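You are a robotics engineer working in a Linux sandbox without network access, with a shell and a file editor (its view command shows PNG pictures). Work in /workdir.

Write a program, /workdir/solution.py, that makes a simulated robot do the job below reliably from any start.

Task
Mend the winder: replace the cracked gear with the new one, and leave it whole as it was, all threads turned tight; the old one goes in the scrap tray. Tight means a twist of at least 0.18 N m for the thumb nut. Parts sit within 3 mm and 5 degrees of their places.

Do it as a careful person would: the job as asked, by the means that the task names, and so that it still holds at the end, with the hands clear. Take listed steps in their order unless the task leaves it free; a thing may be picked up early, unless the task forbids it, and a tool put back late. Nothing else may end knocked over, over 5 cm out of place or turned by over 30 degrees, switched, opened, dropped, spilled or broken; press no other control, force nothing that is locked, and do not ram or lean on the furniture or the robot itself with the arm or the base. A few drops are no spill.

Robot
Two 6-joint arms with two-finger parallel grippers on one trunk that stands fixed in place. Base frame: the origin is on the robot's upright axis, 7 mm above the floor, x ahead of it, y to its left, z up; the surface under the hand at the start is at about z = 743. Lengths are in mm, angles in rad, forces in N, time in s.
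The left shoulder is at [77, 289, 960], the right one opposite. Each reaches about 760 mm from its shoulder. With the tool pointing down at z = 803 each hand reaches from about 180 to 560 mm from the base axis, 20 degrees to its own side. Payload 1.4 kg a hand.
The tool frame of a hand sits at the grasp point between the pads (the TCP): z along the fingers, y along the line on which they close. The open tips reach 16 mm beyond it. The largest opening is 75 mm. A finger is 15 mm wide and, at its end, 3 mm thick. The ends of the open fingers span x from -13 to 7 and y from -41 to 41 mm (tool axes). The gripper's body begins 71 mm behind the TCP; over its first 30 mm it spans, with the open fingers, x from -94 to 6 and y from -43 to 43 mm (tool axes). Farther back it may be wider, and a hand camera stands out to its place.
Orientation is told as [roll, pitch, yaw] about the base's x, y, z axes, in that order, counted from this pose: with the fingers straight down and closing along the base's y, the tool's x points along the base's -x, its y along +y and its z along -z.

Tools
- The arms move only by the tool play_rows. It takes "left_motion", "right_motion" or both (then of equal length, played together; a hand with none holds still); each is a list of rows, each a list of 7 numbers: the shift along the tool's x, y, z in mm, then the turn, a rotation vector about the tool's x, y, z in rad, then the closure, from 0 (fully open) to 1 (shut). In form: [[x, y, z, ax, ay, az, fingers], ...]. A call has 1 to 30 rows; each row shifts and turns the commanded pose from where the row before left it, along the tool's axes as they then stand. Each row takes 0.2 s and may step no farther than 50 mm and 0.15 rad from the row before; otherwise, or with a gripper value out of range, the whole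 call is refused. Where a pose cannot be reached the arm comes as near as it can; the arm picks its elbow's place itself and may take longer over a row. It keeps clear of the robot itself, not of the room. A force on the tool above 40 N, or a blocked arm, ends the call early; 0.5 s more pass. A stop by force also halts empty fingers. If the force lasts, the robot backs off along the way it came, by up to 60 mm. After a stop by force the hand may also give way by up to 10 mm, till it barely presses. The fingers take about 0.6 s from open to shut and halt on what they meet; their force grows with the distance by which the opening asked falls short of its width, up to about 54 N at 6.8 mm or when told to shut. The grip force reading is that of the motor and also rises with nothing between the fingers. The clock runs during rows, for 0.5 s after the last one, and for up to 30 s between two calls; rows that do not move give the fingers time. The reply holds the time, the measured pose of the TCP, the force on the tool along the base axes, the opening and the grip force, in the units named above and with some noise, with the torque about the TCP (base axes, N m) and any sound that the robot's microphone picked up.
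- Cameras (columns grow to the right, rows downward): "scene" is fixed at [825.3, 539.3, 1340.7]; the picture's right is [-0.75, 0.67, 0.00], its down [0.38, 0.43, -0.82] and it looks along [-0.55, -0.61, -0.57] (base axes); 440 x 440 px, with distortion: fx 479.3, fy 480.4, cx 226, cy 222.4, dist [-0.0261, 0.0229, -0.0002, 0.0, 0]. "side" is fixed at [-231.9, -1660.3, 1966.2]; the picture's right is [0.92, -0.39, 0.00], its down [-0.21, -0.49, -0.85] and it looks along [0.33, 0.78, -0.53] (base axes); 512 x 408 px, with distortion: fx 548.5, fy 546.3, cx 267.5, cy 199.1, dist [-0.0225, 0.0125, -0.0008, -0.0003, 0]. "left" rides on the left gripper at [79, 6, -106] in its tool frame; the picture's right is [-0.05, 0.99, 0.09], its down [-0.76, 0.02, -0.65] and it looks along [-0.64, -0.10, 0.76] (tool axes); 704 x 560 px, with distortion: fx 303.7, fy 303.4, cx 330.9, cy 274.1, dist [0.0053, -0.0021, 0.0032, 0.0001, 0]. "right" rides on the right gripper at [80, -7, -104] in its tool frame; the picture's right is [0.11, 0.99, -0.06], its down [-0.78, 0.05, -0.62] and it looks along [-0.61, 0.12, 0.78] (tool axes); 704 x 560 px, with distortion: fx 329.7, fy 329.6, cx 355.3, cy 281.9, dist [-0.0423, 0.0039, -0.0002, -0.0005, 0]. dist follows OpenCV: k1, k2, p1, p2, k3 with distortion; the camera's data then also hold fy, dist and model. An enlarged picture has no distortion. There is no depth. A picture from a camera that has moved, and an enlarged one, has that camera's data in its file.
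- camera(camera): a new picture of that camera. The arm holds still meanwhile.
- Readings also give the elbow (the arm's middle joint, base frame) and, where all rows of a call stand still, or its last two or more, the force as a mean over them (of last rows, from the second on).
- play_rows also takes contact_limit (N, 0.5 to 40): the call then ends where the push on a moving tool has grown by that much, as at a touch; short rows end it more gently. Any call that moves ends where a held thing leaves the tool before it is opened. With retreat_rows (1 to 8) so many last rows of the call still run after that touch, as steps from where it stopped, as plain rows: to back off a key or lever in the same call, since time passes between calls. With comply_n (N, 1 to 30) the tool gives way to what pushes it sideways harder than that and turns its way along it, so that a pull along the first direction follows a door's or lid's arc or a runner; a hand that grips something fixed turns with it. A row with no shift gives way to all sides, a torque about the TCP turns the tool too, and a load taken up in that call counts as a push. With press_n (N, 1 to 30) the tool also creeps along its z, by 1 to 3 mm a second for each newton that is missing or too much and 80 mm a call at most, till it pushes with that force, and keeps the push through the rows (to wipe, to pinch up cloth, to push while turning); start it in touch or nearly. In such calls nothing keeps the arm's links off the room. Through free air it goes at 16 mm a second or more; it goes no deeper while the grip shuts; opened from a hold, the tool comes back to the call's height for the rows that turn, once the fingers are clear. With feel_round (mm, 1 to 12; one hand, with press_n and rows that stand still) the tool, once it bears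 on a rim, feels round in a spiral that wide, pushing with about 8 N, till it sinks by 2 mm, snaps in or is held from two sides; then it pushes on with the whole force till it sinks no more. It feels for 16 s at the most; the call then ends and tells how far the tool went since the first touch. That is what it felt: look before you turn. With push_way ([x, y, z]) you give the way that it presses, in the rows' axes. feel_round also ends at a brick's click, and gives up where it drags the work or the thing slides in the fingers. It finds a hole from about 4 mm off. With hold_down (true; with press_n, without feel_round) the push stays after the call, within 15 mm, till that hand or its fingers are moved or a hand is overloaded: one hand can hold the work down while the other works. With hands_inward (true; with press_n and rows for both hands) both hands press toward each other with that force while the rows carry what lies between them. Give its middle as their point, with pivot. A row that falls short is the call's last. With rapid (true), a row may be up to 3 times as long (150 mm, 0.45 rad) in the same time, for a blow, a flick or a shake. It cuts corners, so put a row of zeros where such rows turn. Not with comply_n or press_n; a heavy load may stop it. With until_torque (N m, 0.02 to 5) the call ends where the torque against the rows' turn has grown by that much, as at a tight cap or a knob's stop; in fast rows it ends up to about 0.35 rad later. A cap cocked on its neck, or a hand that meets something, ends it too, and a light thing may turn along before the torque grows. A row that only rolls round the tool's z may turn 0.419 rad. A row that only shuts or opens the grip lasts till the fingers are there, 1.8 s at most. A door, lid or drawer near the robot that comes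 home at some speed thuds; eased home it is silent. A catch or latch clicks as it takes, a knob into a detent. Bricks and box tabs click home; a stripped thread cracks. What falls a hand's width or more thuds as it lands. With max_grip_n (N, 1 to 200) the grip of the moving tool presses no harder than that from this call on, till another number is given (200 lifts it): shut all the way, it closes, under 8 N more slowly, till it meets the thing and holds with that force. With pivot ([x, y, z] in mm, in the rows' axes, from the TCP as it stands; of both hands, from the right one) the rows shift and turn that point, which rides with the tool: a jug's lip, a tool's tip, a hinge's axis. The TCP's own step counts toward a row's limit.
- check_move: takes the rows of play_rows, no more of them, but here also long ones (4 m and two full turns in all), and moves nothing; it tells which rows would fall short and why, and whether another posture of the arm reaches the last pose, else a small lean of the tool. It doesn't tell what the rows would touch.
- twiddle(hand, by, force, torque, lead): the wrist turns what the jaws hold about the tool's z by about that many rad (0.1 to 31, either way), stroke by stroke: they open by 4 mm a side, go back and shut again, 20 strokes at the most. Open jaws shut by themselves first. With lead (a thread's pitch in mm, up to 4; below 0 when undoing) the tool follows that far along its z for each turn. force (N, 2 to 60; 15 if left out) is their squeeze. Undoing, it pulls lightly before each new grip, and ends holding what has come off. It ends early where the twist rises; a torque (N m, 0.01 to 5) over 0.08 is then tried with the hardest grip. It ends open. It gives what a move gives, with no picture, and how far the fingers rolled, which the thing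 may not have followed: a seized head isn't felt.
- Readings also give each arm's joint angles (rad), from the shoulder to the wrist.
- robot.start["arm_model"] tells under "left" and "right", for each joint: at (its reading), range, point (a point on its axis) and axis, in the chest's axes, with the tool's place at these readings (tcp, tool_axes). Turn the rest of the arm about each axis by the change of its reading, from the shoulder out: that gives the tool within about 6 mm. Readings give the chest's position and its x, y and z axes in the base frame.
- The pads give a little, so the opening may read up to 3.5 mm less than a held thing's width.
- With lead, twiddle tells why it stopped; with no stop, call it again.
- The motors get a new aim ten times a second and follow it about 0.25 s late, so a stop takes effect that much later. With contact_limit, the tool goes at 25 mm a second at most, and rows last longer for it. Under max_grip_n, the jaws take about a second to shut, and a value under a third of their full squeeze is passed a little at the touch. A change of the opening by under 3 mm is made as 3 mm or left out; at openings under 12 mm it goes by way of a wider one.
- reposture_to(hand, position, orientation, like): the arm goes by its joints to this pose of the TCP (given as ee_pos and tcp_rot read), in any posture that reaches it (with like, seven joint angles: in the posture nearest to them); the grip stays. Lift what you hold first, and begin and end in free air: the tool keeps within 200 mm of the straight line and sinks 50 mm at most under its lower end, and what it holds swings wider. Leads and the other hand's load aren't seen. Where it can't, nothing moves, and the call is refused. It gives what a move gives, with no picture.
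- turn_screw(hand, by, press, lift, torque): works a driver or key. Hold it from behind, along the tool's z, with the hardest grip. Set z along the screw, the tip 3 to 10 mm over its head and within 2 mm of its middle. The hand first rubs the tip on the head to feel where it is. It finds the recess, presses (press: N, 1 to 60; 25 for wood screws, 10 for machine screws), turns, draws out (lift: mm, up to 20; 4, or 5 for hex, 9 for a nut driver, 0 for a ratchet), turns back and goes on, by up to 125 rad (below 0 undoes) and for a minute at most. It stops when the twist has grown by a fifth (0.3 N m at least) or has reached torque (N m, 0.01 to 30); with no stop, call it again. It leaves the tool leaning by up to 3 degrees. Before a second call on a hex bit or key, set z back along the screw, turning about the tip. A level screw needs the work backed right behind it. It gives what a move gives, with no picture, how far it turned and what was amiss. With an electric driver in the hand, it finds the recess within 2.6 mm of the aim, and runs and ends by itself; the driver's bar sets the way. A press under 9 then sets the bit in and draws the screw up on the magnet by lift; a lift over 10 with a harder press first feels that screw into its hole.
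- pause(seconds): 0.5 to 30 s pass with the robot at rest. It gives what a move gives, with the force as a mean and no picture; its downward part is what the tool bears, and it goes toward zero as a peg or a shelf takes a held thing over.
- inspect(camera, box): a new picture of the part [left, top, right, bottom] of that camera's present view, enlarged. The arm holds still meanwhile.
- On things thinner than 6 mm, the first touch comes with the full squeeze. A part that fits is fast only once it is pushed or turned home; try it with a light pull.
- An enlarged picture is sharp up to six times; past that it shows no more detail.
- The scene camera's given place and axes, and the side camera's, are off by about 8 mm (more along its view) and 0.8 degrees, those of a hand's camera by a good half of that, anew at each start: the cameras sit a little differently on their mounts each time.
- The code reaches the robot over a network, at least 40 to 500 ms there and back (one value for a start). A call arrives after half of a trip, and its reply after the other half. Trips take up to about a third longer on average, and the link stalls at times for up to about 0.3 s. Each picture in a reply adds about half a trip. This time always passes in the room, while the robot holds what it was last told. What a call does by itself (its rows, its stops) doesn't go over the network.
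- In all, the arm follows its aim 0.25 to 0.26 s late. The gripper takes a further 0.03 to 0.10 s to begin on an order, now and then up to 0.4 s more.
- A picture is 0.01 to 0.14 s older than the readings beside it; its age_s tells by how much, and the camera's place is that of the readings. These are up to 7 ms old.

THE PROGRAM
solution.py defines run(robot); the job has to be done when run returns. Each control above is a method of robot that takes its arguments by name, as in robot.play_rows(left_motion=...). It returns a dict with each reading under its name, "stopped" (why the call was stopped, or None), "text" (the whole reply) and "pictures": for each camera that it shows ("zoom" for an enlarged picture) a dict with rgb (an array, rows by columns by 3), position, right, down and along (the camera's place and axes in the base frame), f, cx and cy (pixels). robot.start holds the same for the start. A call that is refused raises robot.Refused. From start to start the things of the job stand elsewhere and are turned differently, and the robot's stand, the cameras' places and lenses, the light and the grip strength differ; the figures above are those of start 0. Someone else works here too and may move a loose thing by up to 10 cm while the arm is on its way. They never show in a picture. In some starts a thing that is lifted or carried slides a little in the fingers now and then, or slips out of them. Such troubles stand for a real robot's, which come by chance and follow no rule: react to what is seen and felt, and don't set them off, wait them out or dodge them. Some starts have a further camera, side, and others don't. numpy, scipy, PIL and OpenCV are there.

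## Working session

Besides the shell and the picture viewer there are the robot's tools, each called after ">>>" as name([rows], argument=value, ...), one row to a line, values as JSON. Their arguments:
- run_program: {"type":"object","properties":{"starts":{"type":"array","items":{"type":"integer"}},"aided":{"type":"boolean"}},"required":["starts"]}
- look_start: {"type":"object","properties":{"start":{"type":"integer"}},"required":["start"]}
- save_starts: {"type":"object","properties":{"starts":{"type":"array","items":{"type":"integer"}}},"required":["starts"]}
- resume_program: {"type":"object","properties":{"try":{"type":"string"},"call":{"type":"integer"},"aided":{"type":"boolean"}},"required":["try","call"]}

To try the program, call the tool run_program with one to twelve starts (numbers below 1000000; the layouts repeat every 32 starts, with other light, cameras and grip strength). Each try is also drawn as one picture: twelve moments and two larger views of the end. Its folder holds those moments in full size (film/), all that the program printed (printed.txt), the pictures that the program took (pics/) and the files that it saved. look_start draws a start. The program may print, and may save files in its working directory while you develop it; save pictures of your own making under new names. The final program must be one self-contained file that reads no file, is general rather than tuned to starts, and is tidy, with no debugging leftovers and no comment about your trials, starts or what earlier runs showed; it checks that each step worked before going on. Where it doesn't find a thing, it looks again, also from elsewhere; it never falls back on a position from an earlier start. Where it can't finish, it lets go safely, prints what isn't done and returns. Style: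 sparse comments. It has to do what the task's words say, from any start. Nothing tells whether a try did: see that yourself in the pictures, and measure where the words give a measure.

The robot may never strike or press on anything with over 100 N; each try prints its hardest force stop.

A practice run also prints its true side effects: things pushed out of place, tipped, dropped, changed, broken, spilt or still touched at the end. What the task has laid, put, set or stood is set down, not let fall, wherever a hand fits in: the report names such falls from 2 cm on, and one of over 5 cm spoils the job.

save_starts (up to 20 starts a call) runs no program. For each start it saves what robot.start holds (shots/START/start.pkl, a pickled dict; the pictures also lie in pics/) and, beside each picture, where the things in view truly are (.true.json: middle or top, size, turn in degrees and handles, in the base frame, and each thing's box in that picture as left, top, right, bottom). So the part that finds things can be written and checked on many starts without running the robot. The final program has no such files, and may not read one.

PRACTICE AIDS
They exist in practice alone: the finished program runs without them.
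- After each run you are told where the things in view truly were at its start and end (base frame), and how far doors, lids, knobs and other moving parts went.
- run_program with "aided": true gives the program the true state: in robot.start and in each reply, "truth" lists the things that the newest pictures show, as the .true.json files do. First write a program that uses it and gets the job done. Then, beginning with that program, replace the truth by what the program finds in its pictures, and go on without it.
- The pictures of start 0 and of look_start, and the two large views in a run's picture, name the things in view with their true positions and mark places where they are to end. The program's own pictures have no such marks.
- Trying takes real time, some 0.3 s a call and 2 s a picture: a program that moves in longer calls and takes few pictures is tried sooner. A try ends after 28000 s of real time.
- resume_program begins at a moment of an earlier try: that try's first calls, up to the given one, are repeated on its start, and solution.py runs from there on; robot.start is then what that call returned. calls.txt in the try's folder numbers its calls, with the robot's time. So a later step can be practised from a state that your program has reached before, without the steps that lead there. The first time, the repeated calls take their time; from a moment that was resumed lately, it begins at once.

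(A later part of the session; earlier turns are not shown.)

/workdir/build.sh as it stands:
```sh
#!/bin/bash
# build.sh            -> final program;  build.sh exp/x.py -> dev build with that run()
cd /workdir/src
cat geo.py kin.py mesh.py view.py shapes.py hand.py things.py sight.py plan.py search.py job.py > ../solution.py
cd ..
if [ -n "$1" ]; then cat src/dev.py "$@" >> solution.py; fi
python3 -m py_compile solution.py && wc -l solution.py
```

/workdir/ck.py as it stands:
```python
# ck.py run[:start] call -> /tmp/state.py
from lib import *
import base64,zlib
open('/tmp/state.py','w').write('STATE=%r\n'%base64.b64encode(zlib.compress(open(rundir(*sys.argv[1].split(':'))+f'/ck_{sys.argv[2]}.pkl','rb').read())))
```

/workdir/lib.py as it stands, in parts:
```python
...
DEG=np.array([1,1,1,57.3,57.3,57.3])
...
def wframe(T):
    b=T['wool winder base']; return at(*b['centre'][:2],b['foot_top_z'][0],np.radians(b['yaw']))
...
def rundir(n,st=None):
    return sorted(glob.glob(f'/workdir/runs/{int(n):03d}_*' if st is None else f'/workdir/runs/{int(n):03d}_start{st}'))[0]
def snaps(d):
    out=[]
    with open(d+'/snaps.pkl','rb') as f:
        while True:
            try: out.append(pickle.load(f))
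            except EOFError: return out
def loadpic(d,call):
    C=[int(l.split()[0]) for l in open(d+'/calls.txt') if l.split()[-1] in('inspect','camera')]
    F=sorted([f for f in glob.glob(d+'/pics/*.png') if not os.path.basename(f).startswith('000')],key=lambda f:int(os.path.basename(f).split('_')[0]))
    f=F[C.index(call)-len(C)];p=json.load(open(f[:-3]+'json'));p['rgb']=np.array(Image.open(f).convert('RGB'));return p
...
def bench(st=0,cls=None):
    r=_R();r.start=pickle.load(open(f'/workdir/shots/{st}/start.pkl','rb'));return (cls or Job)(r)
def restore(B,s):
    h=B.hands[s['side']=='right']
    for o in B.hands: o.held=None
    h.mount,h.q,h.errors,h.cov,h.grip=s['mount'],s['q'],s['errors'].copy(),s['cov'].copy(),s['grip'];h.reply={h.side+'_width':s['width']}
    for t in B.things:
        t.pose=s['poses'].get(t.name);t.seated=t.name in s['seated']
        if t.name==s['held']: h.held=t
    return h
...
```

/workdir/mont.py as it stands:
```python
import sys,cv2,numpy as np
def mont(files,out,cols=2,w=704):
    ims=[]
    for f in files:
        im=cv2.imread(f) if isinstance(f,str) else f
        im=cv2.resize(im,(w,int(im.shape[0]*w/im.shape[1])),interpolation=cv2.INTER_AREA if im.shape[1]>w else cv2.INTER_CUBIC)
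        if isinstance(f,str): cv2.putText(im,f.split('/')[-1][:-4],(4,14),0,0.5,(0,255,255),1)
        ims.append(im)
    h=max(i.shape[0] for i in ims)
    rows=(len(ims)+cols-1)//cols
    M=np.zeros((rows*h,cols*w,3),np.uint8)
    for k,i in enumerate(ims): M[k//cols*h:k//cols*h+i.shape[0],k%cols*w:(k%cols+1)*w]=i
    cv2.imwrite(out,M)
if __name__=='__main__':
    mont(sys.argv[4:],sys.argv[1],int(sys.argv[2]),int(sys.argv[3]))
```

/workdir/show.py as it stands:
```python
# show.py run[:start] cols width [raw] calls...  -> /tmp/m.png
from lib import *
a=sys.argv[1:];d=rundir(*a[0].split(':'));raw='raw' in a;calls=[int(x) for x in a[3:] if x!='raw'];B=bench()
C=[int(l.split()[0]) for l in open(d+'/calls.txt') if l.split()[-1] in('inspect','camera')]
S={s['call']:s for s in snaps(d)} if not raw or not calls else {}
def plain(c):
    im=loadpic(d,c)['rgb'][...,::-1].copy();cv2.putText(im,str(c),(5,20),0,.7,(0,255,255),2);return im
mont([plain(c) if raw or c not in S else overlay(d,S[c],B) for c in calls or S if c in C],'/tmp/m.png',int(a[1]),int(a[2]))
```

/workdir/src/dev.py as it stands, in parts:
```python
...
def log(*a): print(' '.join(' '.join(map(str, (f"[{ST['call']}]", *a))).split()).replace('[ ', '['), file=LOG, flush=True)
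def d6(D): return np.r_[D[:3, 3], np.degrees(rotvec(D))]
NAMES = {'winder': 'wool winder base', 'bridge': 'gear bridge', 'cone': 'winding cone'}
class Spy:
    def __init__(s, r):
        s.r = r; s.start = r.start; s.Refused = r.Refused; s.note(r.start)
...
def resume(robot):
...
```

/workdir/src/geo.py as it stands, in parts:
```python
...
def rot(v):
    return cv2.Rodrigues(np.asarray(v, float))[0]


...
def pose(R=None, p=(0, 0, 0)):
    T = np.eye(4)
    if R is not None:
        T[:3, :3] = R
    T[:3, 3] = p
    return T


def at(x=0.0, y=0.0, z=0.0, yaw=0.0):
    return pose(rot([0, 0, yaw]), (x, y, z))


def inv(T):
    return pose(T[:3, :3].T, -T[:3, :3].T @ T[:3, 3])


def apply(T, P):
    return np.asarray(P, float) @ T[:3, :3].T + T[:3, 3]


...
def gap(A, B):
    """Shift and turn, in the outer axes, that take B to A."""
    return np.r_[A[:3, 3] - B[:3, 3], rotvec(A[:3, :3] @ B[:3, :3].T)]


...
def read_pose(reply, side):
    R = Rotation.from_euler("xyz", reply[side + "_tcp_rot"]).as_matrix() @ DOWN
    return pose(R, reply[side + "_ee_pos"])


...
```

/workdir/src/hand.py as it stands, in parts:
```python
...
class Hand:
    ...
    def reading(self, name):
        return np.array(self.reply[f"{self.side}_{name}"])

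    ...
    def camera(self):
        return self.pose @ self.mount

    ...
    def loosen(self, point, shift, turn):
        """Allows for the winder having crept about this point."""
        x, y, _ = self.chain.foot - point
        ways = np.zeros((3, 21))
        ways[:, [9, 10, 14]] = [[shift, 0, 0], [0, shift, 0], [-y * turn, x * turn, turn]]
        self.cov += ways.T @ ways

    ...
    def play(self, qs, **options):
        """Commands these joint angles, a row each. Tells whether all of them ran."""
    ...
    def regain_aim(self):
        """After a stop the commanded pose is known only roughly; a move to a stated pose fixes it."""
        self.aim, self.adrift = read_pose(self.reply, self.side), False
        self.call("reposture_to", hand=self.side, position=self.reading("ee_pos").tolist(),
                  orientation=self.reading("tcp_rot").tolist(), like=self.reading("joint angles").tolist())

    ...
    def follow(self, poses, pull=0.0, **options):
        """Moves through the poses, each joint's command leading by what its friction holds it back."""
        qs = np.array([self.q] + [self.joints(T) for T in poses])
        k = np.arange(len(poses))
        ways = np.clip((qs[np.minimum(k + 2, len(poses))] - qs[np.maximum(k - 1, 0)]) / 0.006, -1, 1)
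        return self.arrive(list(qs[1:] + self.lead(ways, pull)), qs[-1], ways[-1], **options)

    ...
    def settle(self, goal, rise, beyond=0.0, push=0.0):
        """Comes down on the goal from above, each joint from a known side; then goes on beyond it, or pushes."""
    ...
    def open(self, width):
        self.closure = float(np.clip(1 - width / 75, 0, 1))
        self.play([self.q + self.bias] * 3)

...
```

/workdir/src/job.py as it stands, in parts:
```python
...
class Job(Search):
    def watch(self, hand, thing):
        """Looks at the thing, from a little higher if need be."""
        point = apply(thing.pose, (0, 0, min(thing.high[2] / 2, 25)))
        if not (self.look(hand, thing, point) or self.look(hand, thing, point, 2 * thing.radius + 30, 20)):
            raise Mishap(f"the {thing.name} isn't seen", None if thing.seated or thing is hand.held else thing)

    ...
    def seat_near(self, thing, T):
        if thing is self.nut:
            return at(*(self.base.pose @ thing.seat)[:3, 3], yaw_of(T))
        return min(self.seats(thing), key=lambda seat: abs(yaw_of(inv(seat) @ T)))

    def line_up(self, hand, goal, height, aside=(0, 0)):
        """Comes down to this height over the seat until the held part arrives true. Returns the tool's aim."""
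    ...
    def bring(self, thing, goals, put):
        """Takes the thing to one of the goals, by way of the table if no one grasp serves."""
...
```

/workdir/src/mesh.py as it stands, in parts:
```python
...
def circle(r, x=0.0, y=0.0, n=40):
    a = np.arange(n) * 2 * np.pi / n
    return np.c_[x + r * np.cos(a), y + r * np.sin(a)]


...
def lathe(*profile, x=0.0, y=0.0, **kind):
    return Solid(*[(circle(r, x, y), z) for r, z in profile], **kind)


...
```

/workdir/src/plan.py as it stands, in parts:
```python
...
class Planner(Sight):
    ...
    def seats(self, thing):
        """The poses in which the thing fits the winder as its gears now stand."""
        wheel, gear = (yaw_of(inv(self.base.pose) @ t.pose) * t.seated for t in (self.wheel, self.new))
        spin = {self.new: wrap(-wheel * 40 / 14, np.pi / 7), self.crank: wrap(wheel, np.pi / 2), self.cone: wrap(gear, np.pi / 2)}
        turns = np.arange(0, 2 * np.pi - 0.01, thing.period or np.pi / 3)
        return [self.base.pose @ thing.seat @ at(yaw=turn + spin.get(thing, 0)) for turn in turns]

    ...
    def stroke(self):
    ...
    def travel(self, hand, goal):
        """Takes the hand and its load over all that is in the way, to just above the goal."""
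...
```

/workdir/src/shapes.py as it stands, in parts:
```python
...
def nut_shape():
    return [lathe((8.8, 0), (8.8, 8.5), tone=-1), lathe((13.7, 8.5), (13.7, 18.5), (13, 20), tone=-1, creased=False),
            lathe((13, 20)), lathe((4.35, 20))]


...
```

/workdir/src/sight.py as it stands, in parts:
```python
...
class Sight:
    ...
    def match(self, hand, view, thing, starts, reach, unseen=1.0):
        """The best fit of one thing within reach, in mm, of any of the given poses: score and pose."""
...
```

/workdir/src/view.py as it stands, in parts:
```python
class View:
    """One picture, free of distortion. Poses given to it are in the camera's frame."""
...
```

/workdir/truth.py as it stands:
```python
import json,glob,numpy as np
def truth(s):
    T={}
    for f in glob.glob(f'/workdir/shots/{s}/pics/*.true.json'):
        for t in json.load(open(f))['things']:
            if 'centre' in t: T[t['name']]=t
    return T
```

View /tmp/m.png

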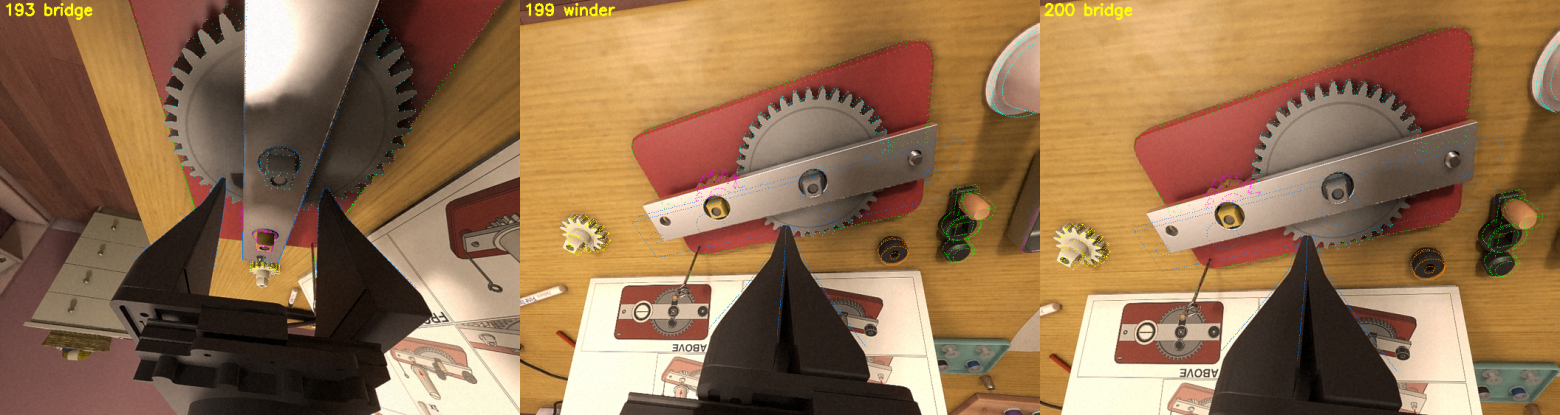

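```bash
cd /workdir; cat > exp/t_slide.py <<'E'
from lib import *
for d in sorted(sum([glob.glob(f'runs/{int(a):03d}_*') for a in sys.argv[1:]],[])):
    S=[s for s in snaps(d)]
    for a,b in zip(S,S[1:]):
        if a['held'] and a['held']==b['held']:
            g=gap(b['grip'],a['grip'])*DEG
            if np.abs(g[:3]).max()>2.2 or np.abs(g[3:5]).max()>7: print(d[5:],b['call'],a['held'],g.round(1))
E
./py exp/t_slide.py 17 19 21 | head -50; grep -B6 -A2 SLIP runs/017_start3/log.txt | cut -c1-200 | head -12
```

```text
017_start0 282 thumb nut [  0.1  -0.1   0.1 -29.1  -0.  -95.3]
017_start14 296 thumb nut [  0.1   0.    0.1 -29.5   0.3 -95.6]
017_start7 265 thumb nut [  -0.1   -0.1    0.3  -38.6   -0.3 -125.7]
019_start1 312 thumb nut [  0.1  -0.1  -0.   46.7   0.  151.2]
019_start15 293 thumb nut [   0.2   -0.1   -0.1  -31.7    0.4 -103.5]
019_start2 179 bridge [ 0.2  0.2  2.8 -0.3  0.1  0.2]
019_start2 267 thumb nut [   0.2    0.    -0.1  -31.5    0.4 -103.3]
019_start6 307 thumb nut [   0.1   -0.1   -0.   -35.3    0.5 -115.8]
019_start8 285 thumb nut [  0.   -0.1   0.2 -29.5   0.  -95.8]
019_start9 300 thumb nut [  -0.    -0.1    0.2  -32.3    0.1 -108.2]
021_start11 272 thumb nut [  -0.1   -0.1    0.3  -34.     0.8 -110.3]
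021_start3 293 thumb nut [  0.2   0.1  -0.  -18.   -0.2 -58.8]
021_start32 161 thumb nut [ 1.5 -0.1  5.5  1.3  0.9  1.6]
021_start32 271 thumb nut [  -0.    -0.1    0.2  -31.3   -0.  -101.2]
021_start33 181 bridge [ 1.1  0.1  3.1 -0.2 -0.3  0.1]
021_start33 277 thumb nut [ -0.    0.    0.2 -29.6   0.4 -96. ]
021_start38 284 thumb nut [   0.3    0.    -0.5  -14.2   -1.2 -105.3]
021_start4 296 thumb nut [  0.2   0.   -0.   -7.4  -0.3 -51.8]
021_start45 416 thumb nut [ 2.2  0.2  1.3 -0.2  2.   1.1]
021_start45 455 thumb nut [ 3.8  0.3 -0.6 -0.  12.1  1.9]
021_start46 282 thumb nut [  0.1  -0.1   0.1 -25.2   0.2 -79.9]
021_start47 281 thumb nut [   0.1   -0.1    0.   -32.5    0.3 -104.8]
021_start5 304 thumb nut [  0.2  -0.1  -0.1 -16.4   0.  -53.9]
```

```bash
cd /workdir; awk -F'[][]' '$2>=212' runs/021_start12/log.txt | grep -v "LOOK . winder" | cut -c1-200 | sed 's/ W [0-9.]* \[[^]]*\]//' | head -30;  ./py show.py 21:12 3 520 214 237 268 >/dev/null && echo ok
```

```text
[213] LOOK right new gear False M 0.01 [6.7 -1.6 -0. 0. 0. -1.1] [251. 102.6 0.8] y9.5 t0.2 TRUE [288 108 0] y35 t0
[214] LOOK right new gear False M 0.08 [4.1 -20. -0.7 0.1 0.1 -0.9] [251. 102.6 0.8] y9.5 t0.2 TRUE [288 108 0] y35 t0
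[214] MISHAP the new gear isn't seen
[216] LOOK right winder True [0. 0. 0.] y0.0 t0.0 TRUE [366 6 742] y-46 t0
[217] LOOK right new gear False M 0.01 [-1.5 2.9 0. 0. -0. 1.5] [251. 102.6 0.8] y9.5 t0.2 TRUE [289 109 0] y35 t0
[225] LOOK right winder True M 0.06 [14.1 16.1 -0.1 0. 0. 17.7] [0. 0. 0.] y0.0 t0.0 TRUE [366 6 742] y-46 t0
[226] LOOK right new gear False M 0.02 [-1.5 3. -0.5 0. -0. 1.9] [251. 102.6 0.8] y9.5 t0.2 TRUE [289 109 0] y35 t0
[229] recognise new gear 0.43 129.62451 [644.2 -136.42 742.15]
[231] recognise new gear 0.42 129.74028 [644.18 -136.43 742.18]
[233] recognise new gear 0.52 129.81595 [644.15 -136.42 742.19]
[234] square [0.36 0.22 0.28 0.72 0.25 0.22 0.37]
[236] LOOK right new gear False M 0.02 [23.7 6.1 0.6 -0.2 -0. -1.4] [288.2 108.3 1. ] y34.7 t0.2 TRUE [331 128 0] y16 t0
[237] LOOK right new gear False M 0.05 [-22.9 -10.3 -0.2 0.1 0. -3.2] [288.2 108.3 1. ] y34.7 t0.2 TRUE [331 128 0] y16 t0
[237] MISHAP the new gear isn't seen
[239] LOOK right winder True [0. 0. 0.] y0.0 t0.0 TRUE [366 6 742] y-46 t0
[240] LOOK right new gear False M 0.01 [6.3 4.5 -0. -0.1 -0.1 0.3] [288.2 108.3 1. ] y34.7 t0.2 TRUE [331 128 0] y16 t0
[243] recognise new gear 0.41 131.14172 [687.7 -153.86 741.8 ]
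[245] recognise new gear 0.38 129.46744 [687.76 -153.86 741.77]
[247] recognise new gear 0.4 129.84077 [687.66 -153.86 741.84]
[251] LOOK right winder True M 0.09 [-8.9 17.3 0.4 0. -0. 13.7] [0. 0. 0.] y0.0 t0.0 TRUE [366 6 742] y-46 t0
[252] LOOK right new gear False M 0.01 [1.5 4.4 -0.1 -0. -0. -1.1] [288.2 108.3 1. ] y34.7 t0.2 TRUE [331 128 0] y16 t0
[255] recognise new gear 0.56 126.303505 [687.6 -154.26 742.64]
[256] square [0.2 0.25 0.74 0.32 0.21 0.36 0.38]
[258] LOOK right new gear False M 0.07 [-0.3 0. -0.4 0.1 -0.2 -2.6] [330.9 128. 1.5] y15.6 t0.2 TRUE [351 138 0] y-16 t0
[259] LOOK right new gear True M 0.57 [22. -9.9 0.6 -0.1 -0. -5.7] [353. 137.4 2.1] y9.9 t0.3 TRUE [351 138 0] y-16 t0
[259] reach miss [-21.64 12.09 28.76 0.29 0.46 6.08]
[261] LOOK right new gear True M 0.57 [-0. 0.8 -0.5 -0. -0. 0.1] [352.4 137.9 1.6] y10.0 t0.3 TRUE [351 138 0] y-16 t0
[261] reach miss [0.38 -0.02 4.92 -0.01 -0.23 -0.07]
[263] LOOK right new gear True M 0.57 [0.5 0.2 0.8 -0. -0. 1.2] [352.6 138.4 2.4] y11.2 t0.3 TRUE [352 138 0] y-14 t0
[263] reach miss [-1.54 -0.45 -3.46 0.03 0.35 -1.23]
ok
```

View /tmp/m.png

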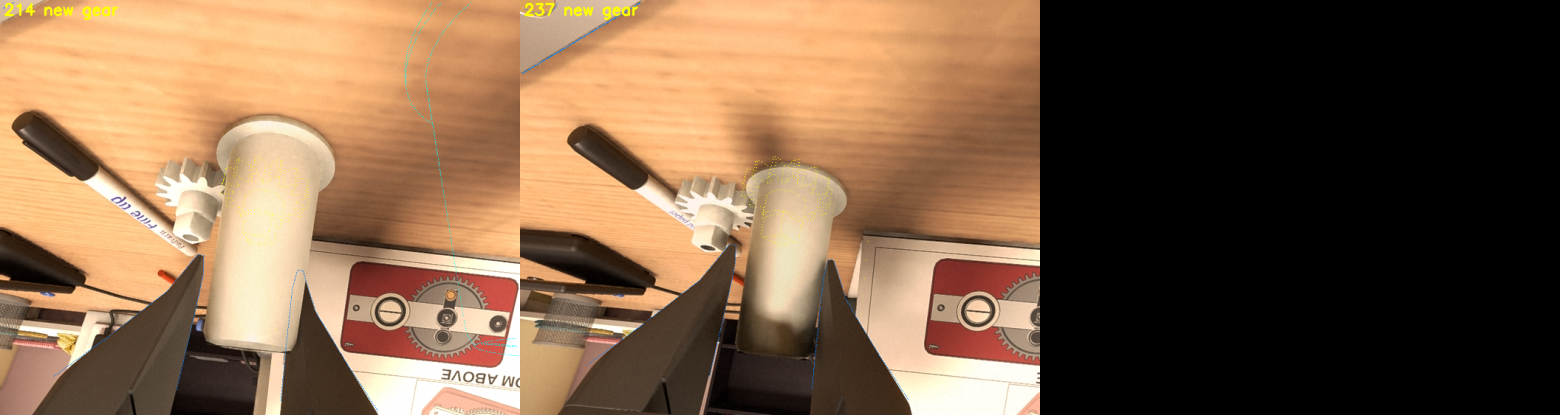

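```bash
cd /workdir; cat > tl.py <<'E'
# tl.py run:start name... : true places over time, in the winder's frame
from lib import *
n,st=sys.argv[1].split(':');d=rundir(n,st)
for name in sys.argv[2:]:
    last=None
    for s in snaps(d):
        t=[v for k,v in s['truth'].items() if name in k]
        if not t or 'wool winder base' not in s['truth']: continue
        t=t[0];p=np.array(t['centre'])
        if last is None or np.linalg.norm(p-last[0])>3: print(name,last and last[1],'->',t['call'],apply(inv(wframe(s['truth'])),p).round(),'tilt',t.get('tilt'),s['tag'],s['held']);last=[p,0]
        last[1]=t['call']
E
./py tl.py 21:12 cone | head; grep CHECKP runs/021_start12/log.txt
```

```text
cone None -> 8 [54.  0. 86.] tilt 0 winder None
cone 51 -> 54 [ 56.   0. 114.] tilt 1 cone cone
cone 54 -> 56 [174.  20.  67.] tilt 0 cone cone
cone 56 -> 58 [177.  19.  44.] tilt 0 cone cone
cone 194 -> 196 [180. 101.  44.] tilt 0 cracked gear None
cone 211 -> 213 [247.  80.  44.] tilt 0 new gear None
cone 226 -> 236 [282. 115.  44.] tilt 0 new gear None
cone 252 -> 258 [308. 167.  44.] tilt 0 new gear None
cone 259 -> 261 [310. 176.  44.] tilt 0 new gear None
[40] CHECKPOINT find the winder 84 67.0
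[62] CHECKPOINT take off the cone 136 106.4
[79] CHECKPOINT take off the crank 176 144.4
[177] CHECKPOINT take off the thumb nut 486 414.8
[194] CHECKPOINT take off the bridge 525 455.8
[211] CHECKPOINT put the cracked gear in the scrap tray 561 488.1
```

```bash
cd /workdir; grep -h "START ON thumb" runs/021_*/log.txt | cut -c1-130 | sed 's/START ON thumb nut//' | head -34; awk -F'[][]' '$2>=646' runs/021_start45/log.txt | grep LOOK | cut -c1-200 | head -6; grep -B2 "MISHAP" runs/021_start11/log.txt runs/021_start38/log.txt -h | cut -c1-200
```

```text
[276]  (0, 0) [-0.6 -1.03 7.69 -0.63 0.19 -0.25] [3.9 -2.7 6. ]
[307]  (0, 0) [3.15 -0.43 8.74 -0.54 -0.85 0.44] [4.2 -2. 4.7]
[322]  (0, 0) [-0.71 -0.71 7.9 -0.87 0.5 0.17] [4.4 -2. 5.9]
[281]  (0, 0) [-0.73 -0.99 7.65 -0.53 0.18 0.86] [1.3 -2.1 7. ]
[281]  (0, 0) [0.56 -0.63 7.55 -0.65 -0.48 -0.71] [-2.1 -1.4 3.7]
[292]  (0, 0) [-0.39 -0.4 7.87 0.56 -0.04 -0.04] [-0.4 -0.7 3.5]
[306]  (0, 0) [-0.98 -0.89 7.85 -0.57 0.35 0.75] [-0.7 0.4 5.7]
[298]  (0, 0) [-0.92 2.03 8.46 0.1 0.07 0.24] [-0.5 0.8 4.4]
[309]  (0, 0) [-2.95 -2.16 11.03 4.16 -3.69 0.08] [-1.1 1.8 4.4]
[322]  [1.2 0. ] [-1.9 -0.96 9.23 -0.99 1.4 0.7 ] [-0.6 0.7 3.9]
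[333]  [-0.97 0.71] [-2. -0.97 9.07 -0.99 1.27 1.09] [2.2 -1.5 4.7]
[344]  [0.37 -1.14] [0.6 -0.65 10.23 2.2 -4.06 -2.11] [3.8 -3. 5.1]
[357]  [0.37 1.14] [1.01 0.64 9.44 -0.41 -0.18 0.71] [0.7 -0.6 4.1]
[374]  [-0.97 -0.71] [-2.55 -1.24 9.27 -1.05 1.43 -0.98] [2.2 -1.3 6.3]
[391]  (0, 0) [0.09 0.14 9.9 0.2 -1.02 0.1 ] [-0.1 1.2 6.3]
[400]  (0, 0) [-0.35 1.17 9.78 -0.12 0.33 -0. ] [0.5 -0.5 6.6]
[412]  [1.2 0. ] [1.11 1.29 9.71 0.06 -0.22 0.69] [3.1 -2.2 5.5]
[422]  [-0.97 0.71] [-2.39 -1.67 9.69 -0.91 1.3 -0.01] [-1.4 0.6 6.2]
[439]  [0.37 -1.14] [-1.71 -1.14 9.01 0.49 -0.29 0.09] [2. -3. 7.4]
[448]  [0.37 1.14] [-0.86 2.59 9.4 0.96 -1.06 0.71] [0.3 0.1 6.2]
[455]  [-0.97 -0.71] [-1.73 -5.36 10.22 -8.7 8.29 -2.04] [1.8 -1.2 5.1]
[466]  (0, 0) [-0.46 1.65 8.36 -0.15 0.13 0.53] [-3.6 2.3 4.7]
[474]  (0, 0) [-0.01 1.04 8.5 -0.33 0.08 0.12] [0.6 -0.4 4.8]
[483]  [1.2 0. ] [-1.63 -0.5 7.83 -0.17 0.44 -0.42] [-0.5 0.7 4.9]
[294]  (0, 0) [0.27 1.27 8.19 -0.18 0.09 -0.04] [-0.1 0.6 5.8]
[300]  (0, 0) [-0.48 -0.96 7.59 -0.79 0.27 0.88] [1.4 -1. 4.8]
[289]  (0, 0) [0.65 1.01 8.44 -0.02 -0.07 0.27] [4.8 -5.4 5.2]
[297]  (0, 0) [-1.04 -0.95 7.77 -0.77 0.16 0.15] [5.4 -6.3 4.5]
[308]  (0, 0) [-0.52 -0.62 7.48 -0.66 0.42 0.84] [9. -5.9 5.8]
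[646] LOOK right cone True W 0.72 [0.1 -1.2 0.9 0. 0.2 0. ] M 0.59 [0.3 0.5 0.2 -0. -0. -3.3] [54.6 0.4 42.2] y-3.9 t0.0 TRUE [54 1 42] y0 t0
[649] LOOK left scrap tray False M 0.19 [-1.5 -7.6 -1.1 0.2 -0. 1.8] [-253.3 -33.6 2.3] y-176.2 t0.8 TRUE [-248 -43 0] y6 t0
[650] LOOK left cracked gear False M 0.07 [-0.7 -0.4 0.1 0.2 -0.1 1.6] [-253.5 -34. 5.9] y49.2 t0.5 TRUE [-249 -41 4] y50 t0
[654] LOOK right scrap tray True M 0.89 [-8.3 -6.6 -1. -0.5 -0.1 1.5] [-249. -43.3 1.3] y-174.6 t0.8 TRUE [-248 -43 0] y6 t0
[655] LOOK right cracked gear False M 0.10 [-2.9 -5.1 -0.8 0. -0.2 1.1] [-253.5 -34. 5.9] y49.2 t0.5 TRUE [-249 -41 4] y50 t0
[659] LOOK left cracked gear False M 0.05 [1. -0.7 0.3 -0.2 0.1 1.1] [-253.5 -34. 5.9] y49.2 t0.5 TRUE [-249 -41 4] y50 t0
[383] LOOK left crank False M 0.01 [-2.3 -1.2 0.5 -0. -0.1 -0.4] [-172.6 -36.8 0.4] y7.7 t0.3 TRUE [-247 -61 0] y4 t0
[384] LOOK left crank False M 0.06 [2.7 -20.9 0.5 -0. -0. -5.6] [-172.6 -36.8 0.4] y7.7 t0.3 TRUE [-247 -61 0] y4 t0
[384] MISHAP the crank isn't seen
--
[268] LOOK left thumb nut False M 0.00 [0. -0. -0. 0. -0. 0.] [-125.8 -108.6 1.7] y-113.6 t0.3 TRUE [-125 -109 0] y-84 t0
[269] LOOK left thumb nut False M 0.00 [0. -0. -0. 0. 0. -0.] [-125.8 -108.6 1.7] y-113.6 t0.3 TRUE [-125 -109 0] y-84 t0
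[269] MISHAP the thumb nut isn't seen
```

```bash
cd /workdir; awk -F'[][]' '$2>=285 && $2<=400' runs/021_start45/log.txt | grep -E "line up|START" | cut -c1-150 | head -34; ./py show.py 21:38 2 520 268 269 >/dev/null && echo ok
```

```text
[290] line up [0.27 1.23 1.65 -0.22 -0.53 -0.21] [9. 29. 16. 18. 20. 18.] [2. -5. 2. 4. 1. 7.]
[292] line up [-0.59 0.79 0.35 -0.19 -0.13 -0.25] [9. 31. 12. 14. 20. 18.] [2. -2. -2. 7. 1. 8.]
[294] line up [0.3 1.36 -0.73 0.09 -0.05 -0.37] [9. 32. 10. 13. 19. 18.] [1. -1. -4. 9. 0. 7.]
[296] line up [-0.17 -0.28 0.15 0.15 0.01 -0.48] [10. 30. 14. 16. 19. 17.] [2. -3. -1. 6. -0. 6.]
[298] START ON thumb nut (0, 0) [-0.92 2.03 8.46 0.1 0.07 0.24] [-0.5 0.8 4.4]
[303] line up [-1.1 0.9 0.33 -0.21 0.17 -0.04] [9. 29. 16. 17. 20. 18.] [1. 1. -7. 9. 1. 8.]
[305] line up [-1.43 0.99 0.22 0.18 0.18 -0.53] [9. 30. 15. 17. 21. 19.] [2. 3. -8. 8. 2. 9.]
[307] line up [0.35 -0.45 -0.74 0.2 -0.2 -0.42] [9. 29. 16. 17. 19. 18.] [2. 2. -7. 8. -0. 7.]
[309] START ON thumb nut (0, 0) [-2.95 -2.16 11.03 4.16 -3.69 0.08] [-1.1 1.8 4.4]
[314] line up [-2.96 -1.08 -1.03 3.84 -2.55 1.98] [10. 32. 21. 24. 22. 16.] [3. -3. -10. 10. 3. 6.]
[316] line up [1.77 0.9 -0.08 0.47 0.01 0.53] [10. 31. 25. 26. 21. 17.] [2. -5. -6. 8. 2. 7.]
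[318] line up [-0.89 0.87 -1.88 0.39 -0.36 -0.39] [9. 32. 22. 24. 21. 17.] [2. -4. -9. 10. 2. 7.]
[320] line up [0.38 0.33 0.15 0.02 0.36 -0.28] [9. 31. 24. 25. 20. 16.] [2. -5. -7. 9. 1. 6.]
[322] START ON thumb nut [1.2 0. ] [-1.9 -0.96 9.23 -0.99 1.4 0.7 ] [-0.6 0.7 3.9]
[327] line up [-0.96 0.75 -1.38 0.08 0.3 0.41] [9. 28. 20. 22. 21. 18.] [1. -4. -3. 5. 2. 8.]
[329] line up [-1.03 -0.37 -0.34 -0.16 0. -0.35] [9. 29. 19. 21. 21. 18.] [1. -4. -4. 6. 2. 7.]
[331] line up [0.14 0.78 0.41 -0.01 -0.09 -0.08] [9. 30. 18. 20. 20. 18.] [1. -3. -5. 7. 1. 7.]
[333] START ON thumb nut [-0.97 0.71] [-2. -0.97 9.07 -0.99 1.27 1.09] [2.2 -1.5 4.7]
[338] line up [-0.29 -0.93 1.03 0.01 0.02 0.94] [9. 30. 18. 21. 20. 18.] [1. -2. -2. 6. 1. 7.]
[340] line up [-2.21 0.03 -0.74 -0.39 0.77 0.31] [9. 31. 17. 21. 21. 17.] [1. -2. -3. 6. 2. 7.]
[342] line up [-0.15 0. -0.56 -0.02 -0.21 -0.24] [10. 30. 18. 21. 19. 18.] [2. -2. -2. 6. 0. 7.]
[344] START ON thumb nut [0.37 -1.14] [0.6 -0.65 10.23 2.2 -4.06 -2.11] [3.8 -3. 5.1]
[349] line up [0.38 0.92 0.33 -0.43 0.08 0.67] [9. 30. 18. 18. 19. 19.] [2. -1. -2. 1. 0. 9.]
[351] line up [-1.04 -0.14 -1.37 -0.36 0. 0.81] [9. 30. 16. 16. 19. 19.] [1. -1. -3. 3. 0. 8.]
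[353] line up [-0.88 0.47 -0.61 0.17 0.09 0.53] [9. 29. 17. 17. 20. 19.] [2. -2. -2. 1. 1. 9.]
[355] line up [0.25 0.41 -0.36 -0.11 -0. 0.88] [9. 30. 16. 16. 20. 18.] [1. -2. -3. 2. 1. 7.]
[357] START ON thumb nut [0.37 1.14] [1.01 0.64 9.44 -0.41 -0.18 0.71] [0.7 -0.6 4.1]
[362] line up [-1.83 -0.19 -0.02 -0.25 -0.14 -0.33] [9. 33. 13. 15. 21. 18.] [1. -1. -7. 5. 1. 8.]
[364] line up [-2.11 -1.01 -1.11 -3.76 5.55 -0.73] [9. 31. 15. 17. 20. 18.] [2. -2. -4. 4. 1. 8.]
[366] line up [-1.34 -0.36 -2.29 -0.83 1.36 0.25] [9. 30. 14. 15. 20. 18.] [2. -3. -6. 6. 1. 7.]
[368] line up [-1.12 0.31 -0.06 -0.08 0.13 -0.4 ] [9. 31. 14. 15. 20. 18.] [2. -2. -6. 6. 1. 7.]
[370] line up [-0.13 -1.18 1.16 -0.51 0.48 0.7 ] [9. 30. 16. 16. 20. 19.] [2. -3. -3. 4. 1. 8.]
[372] line up [0.86 1.07 -0.37 0.52 -0.74 1.29] [9. 32. 15. 15. 21. 20.] [1. -2. -5. 6. 2. 9.]
[374] START ON thumb nut [-0.97 -0.71] [-2.55 -1.24 9.27 -1.05 1.43 -0.98] [2.2 -1.3 6.3]
ok
```

View /tmp/m.png

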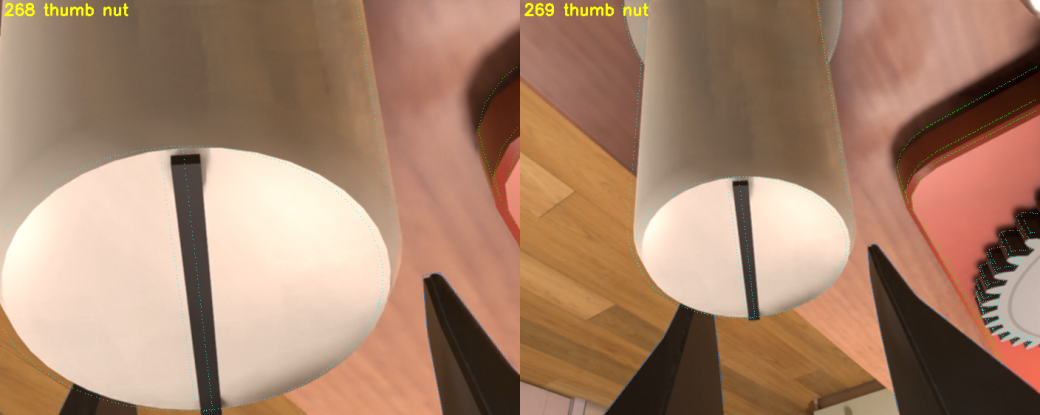

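```bash
cd /workdir; grep CHECKP runs/021_start45/log.txt | sed -n 8p; cat > exp/e16.py <<'E'
import traceback
def run(robot):
    job = resume(robot); nut = job.nut
    def trial(hand, _):
        _, grasp, low, high = job.stroke(); hand.grip = inv(grasp); goal = job.base.pose @ nut.seat @ at(yaw=high)
        def state(): 
            hand.loosen(nut.middle, 0.3, 0.002); job.watch(hand, nut); return gap(nut.pose, job.seat_near(nut, goal))[:3].round(1)
        for way in 'BCA':
            for aside in circle(2.2, n=5):
                job.travel(hand, job.seat_near(nut, goal) @ inv(hand.grip)); job.watch(hand, nut)
                aim = job.line_up(hand, goal, nut.depth + 3, aside)
                hand.settle(aim, 12, 8); a = state(); start = at(z=-4) @ aim
                if way == 'A':
                    down = [float(v) for v in hand.pose[:3, :3].T @ (0, 0, -1)]
                    hand.play([hand.q + hand.bias] * 3, press_n=5, feel_round=5, push_way=down); b = state(); hand.aim = read_pose(hand.reply, hand.side); hand.regain_aim()
                else:
                    k = np.linspace(0, 1, 49)[1:]; r = (6 if way == 'B' else 9) * np.minimum(k / 0.8, (1 - k) / 0.2)
                    hand.follow([at(x, y) @ start for x, y in zip(r * np.cos(k * 12 * np.pi), r * np.sin(k * 12 * np.pi))], pull=-2 if way == 'B' else -3); b = state()
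                log('TRIAL', way, aside.round(1), a, b, hand.reading('ft_force'))
    try: job.bring(nut, job.seats(nut), trial)
    except Exception: log('FAILED', traceback.format_exc()[-600:])
E
c=$(grep CHECKP runs/021_start45/log.txt | sed -n 8p | sed 's/\[\([0-9]*\)\].*/\1/'); ./py ck.py 21:45 $c; ./build.sh /tmp/state.py exp/e16.py
```

```text
[275] CHECKPOINT put back the bridge 739 703.1
1752 solution.py
```

>>> resume_program(try="021_start45", call=275, aided=true)

```text
start 45: the program ran to its end; ended at 1267 s after 203 calls; force stops 0; side effects: winder nut is still touched; picture: runs/022_start45/film.png
truly, at the start (base frame, mm): wool winder base middle [383.0, -115.0, 787.0], turned -73.0 degrees; large gear middle [375.0, -89.0, 778.0], turned -73.0 degrees; new gear middle [507.0, -309.0, 758.0], turned -61.0 degrees; gear bridge middle [383.0, -115.0, 778.0], turned -73.0 degrees; crank middle [374.0, -89.0, 803.0], turned -73.0 degrees; winding cone middle [399.0, -167.0, 827.0], turned -73.0 degrees; thumb nut middle [352.0, -18.0, 792.0], turned -73.0 degrees; cracked gear middle [402.0, -166.0, 778.0], turned -73.0 degrees; scrap tray top [275.0, 116.0, 745.0], turned -68.0 degrees; scrap tray middle [275.0, 116.0, 755.0], turned -68.0 degrees; leaflet middle [582.0, -19.0, 874.0], turned -58.0 degrees; thread take-up lever middle [618.0, 140.0, 1013.0], slid to 0.0 (shut 0.0, open 34.0); bobbin middle [510.0, 228.0, 751.0], turned -58.0 degrees; thread tension dial middle [657.0, 110.0, 1011.0], turned to 41.1 degrees (shut 0.0, open 110.0); empty bobbin middle [484.0, 268.0, 751.0], turned -58.0 degrees; fabric swatch middle [357.0, 339.0, 742.0], its own corners [[264.0, 332.0, 742.0], [315.0, 260.0, 742.0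], [448.0, 348.0, 742.0], [397.0, 419.0, 742.0]], 100% lying open
truly, at the end (base frame, mm): wool winder base middle [383.0, -113.0, 787.0], turned -73.0 degrees; large gear middle [376.0, -88.0, 778.0], turned -73.0 degrees; new gear middle [400.0, -166.0, 778.0], turned -73.0 degrees; gear bridge middle [383.0, -113.0, 778.0], turned -73.0 degrees; crank middle [244.0, -58.0, 762.0], turned 32.0 degrees; winding cone middle [575.0, -451.0, 785.0], turned -103.0 degrees; thumb nut middle [353.0, -16.0, 800.0], turned 60.0 degrees; cracked gear middle [277.0, 118.0, 762.0], turned -24.0 degrees; scrap tray top [275.0, 116.0, 745.0], turned -68.0 degrees; scrap tray middle [275.0, 116.0, 755.0], turned -68.0 degrees; leaflet middle [582.0, -19.0, 874.0], turned -58.0 degrees; bobbin middle [510.0, 228.0, 751.0], turned -58.0 degrees; empty bobbin middle [484.0, 268.0, 751.0], turned -58.0 degrees; bobbin middle [546.0, 249.0, 751.0], turned -58.0 degrees; bobbin tray middle [502.0, 279.0, 747.0], turned -58.0 degrees; empty bobbin middle [459.0, 309.0, 751.0], turned -58.0 degrees
truly, parts that move: thread take-up lever slides from 0 (shut) to 34 (open) mm: 0 at the start, 0 to 0 on the way, 0 at the end; thread tension dial turns from 0 (shut) to 110 (open) degrees: 41.1 at the start, 41.1 to 41.1 on the way, 41.1 at the end
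```

```bash
cd /workdir; grep -E "TRIAL|FAILED|TEXT" runs/022*/log.txt | cut -c1-250 | head -40
```

```text
[298] TRIAL B [2.2 0. ] [1.7 1.6 8.5] [1. 2.9 8.8] [-2.2 3.8 0.3]
[312] TRIAL B [0.7 2.1] [-0.6 3. 8.6] [-0.6 2.7 8.6] [-1. -0.2 1.1]
[322] TRIAL B [-1.8 1.3] [-2.7 2.3 8.5] [-1.3 -0.5 8. ] [-1.4 1.7 -1.4]
[334] TRIAL B [-1.8 -1.3] [-1.7 -0.6 8. ] [-1.6 -0.7 8.1] [-2.2 3. -0.6]
[344] TRIAL B [0.7 -2.1] [1.8 -1. 8.2] [-1. -0.6 7.8] [0.6 -0.3 1.5]
[356] TRIAL C [2.2 0. ] [2.6 1. 8.4] [-1. -0.5 7.8] [-0.4 0.3 2.2]
[370] TRIAL C [0.7 2.1] [0.8 3. 8.3] [-1.4 -0.5 7.9] [-0.9 -0.2 0.8]
[380] TRIAL C [-1.8 1.3] [-1.4 -0.5 7.7] [-1.3 -0.6 7.8] [1.4 -2.4 2.1]
[391] TRIAL C [-1.8 -1.3] [-1.5 -0.6 7.6] [-1.4 -0.5 7.7] [-0.1 -0.3 2.8]
[408] TRIAL C [0.7 -2.1] [-1.8 -1.3 7.8] [-2. -1.2 7.9] [1.1 -3.2 1.7]
[418] TEXT play_rows ['the left tool went since the first touch: [0.0, -1.4, 0.4]']
[420] TRIAL A [2.2 0. ] [1.2 0.9 8.4] [1.9 -1.5 9. ] [-0.4 0.3 3.4]
[438] TEXT play_rows ['the left tool went since the first touch: [0.3, -0.4, 0.3]']
[440] TRIAL A [0.7 2.1] [0.7 3.6 8.4] [2.4 2.2 8.8] [0.1 0.3 3. ]
[450] TEXT play_rows ['the left tool went since the first touch: [0.1, -4.3, -1.2]']
[452] TRIAL A [-1.8 1.3] [-2. 4. 8.3] [-2. -1.1 7.8] [-0.1 -1.2 1.6]
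[464] TEXT play_rows ['the left tool went since the first touch: [-0.1, 0.1, -2.4]']
[466] TRIAL A [-1.8 -1.3] [-1.7 -1. 7.8] [-1.5 -0.8 7.5] [-0.3 -1.5 3.4]
[476] TEXT play_rows ['the left tool went since the first touch: [0.0, 0.0, -2.4]']
[478] TRIAL A [0.7 -2.1] [-1.1 -0.9 7.5] [-0.9 -0.8 7.3] [0.2 0.1 4.1]
```

```bash
cd /workdir; cat > exp/t_bias.py <<'E'
from lib import *
import lib,re
res={}
def variants():
    yield 'now',nut_shape()
    yield 'r',[lathe((8.9, 0), (8.9, 8.5), tone=-1), lathe((13.85, 8.5), (13.85, 18.5), (13.15, 20), tone=-1, creased=False),lathe((13.15, 20)), lathe((4.35, 20))]
    yield 'r2',[lathe((9, 0), (9, 8.5), tone=-1), lathe((14, 8.5), (14, 18.5), (13.2, 20), tone=-1, creased=False),lathe((13.2, 20)), lathe((4.35, 20))]
for d in sorted(glob.glob('runs/021_*')):
    st=int(d.split('start')[1]);S={s['call']:s for s in snaps(d)};B=bench(st%32);last={}
    for l in open(d+'/log.txt'):
        m=re.match(r'\[(\d+)\] START ON ([a-z ]+) ',l)
        if m: last[m[2]]=int(m[1])
    for name,c in last.items():
        h=restore(B,S[c]);t=h.held;v=View(loadpic(d,c));P=t.pose
        w=h.camera[:3,3]-t.pose[:3,3];R=rot([0,0,np.arctan2(w[1],w[0])])
        for tag,shape in (variants() if t is B.nut else [('',t.shape)]):
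            t.shape=shape;sc,T=B.match(h,v,t,[P],8);sc,T=B.match(h,v,t,[T],8)
            res.setdefault(name+tag,[]).append([*(R.T@gap(T,B.base.pose@t.seat)[:3]),sc])
for k,v in res.items(): print(k,np.mean(v,0),np.std(v,0))
E
./py exp/t_bias.py
```

```text
new gear [ 0.34 -0.03 20.75  0.65] [0.15 0.17 0.51 0.03]
bridge [ 0.1   0.15 10.84  0.75] [0.51 0.32 1.7  0.05]
thumb nutnow [ 1.16 -0.02  7.77  0.56] [0.34 0.23 0.25 0.03]
thumb nutr [ 0.51 -0.03  7.21  0.56] [0.29 0.24 0.23 0.03]
thumb nutr2 [ 0.02 -0.03  6.85  0.56] [0.25 0.23 0.23 0.03]
crank [-0.04 -0.01  0.43  0.59] [0.38 0.35 0.78 0.06]
cone [-0.09 -0.15  0.22  0.63] [0.33 0.39 0.47 0.03]
```

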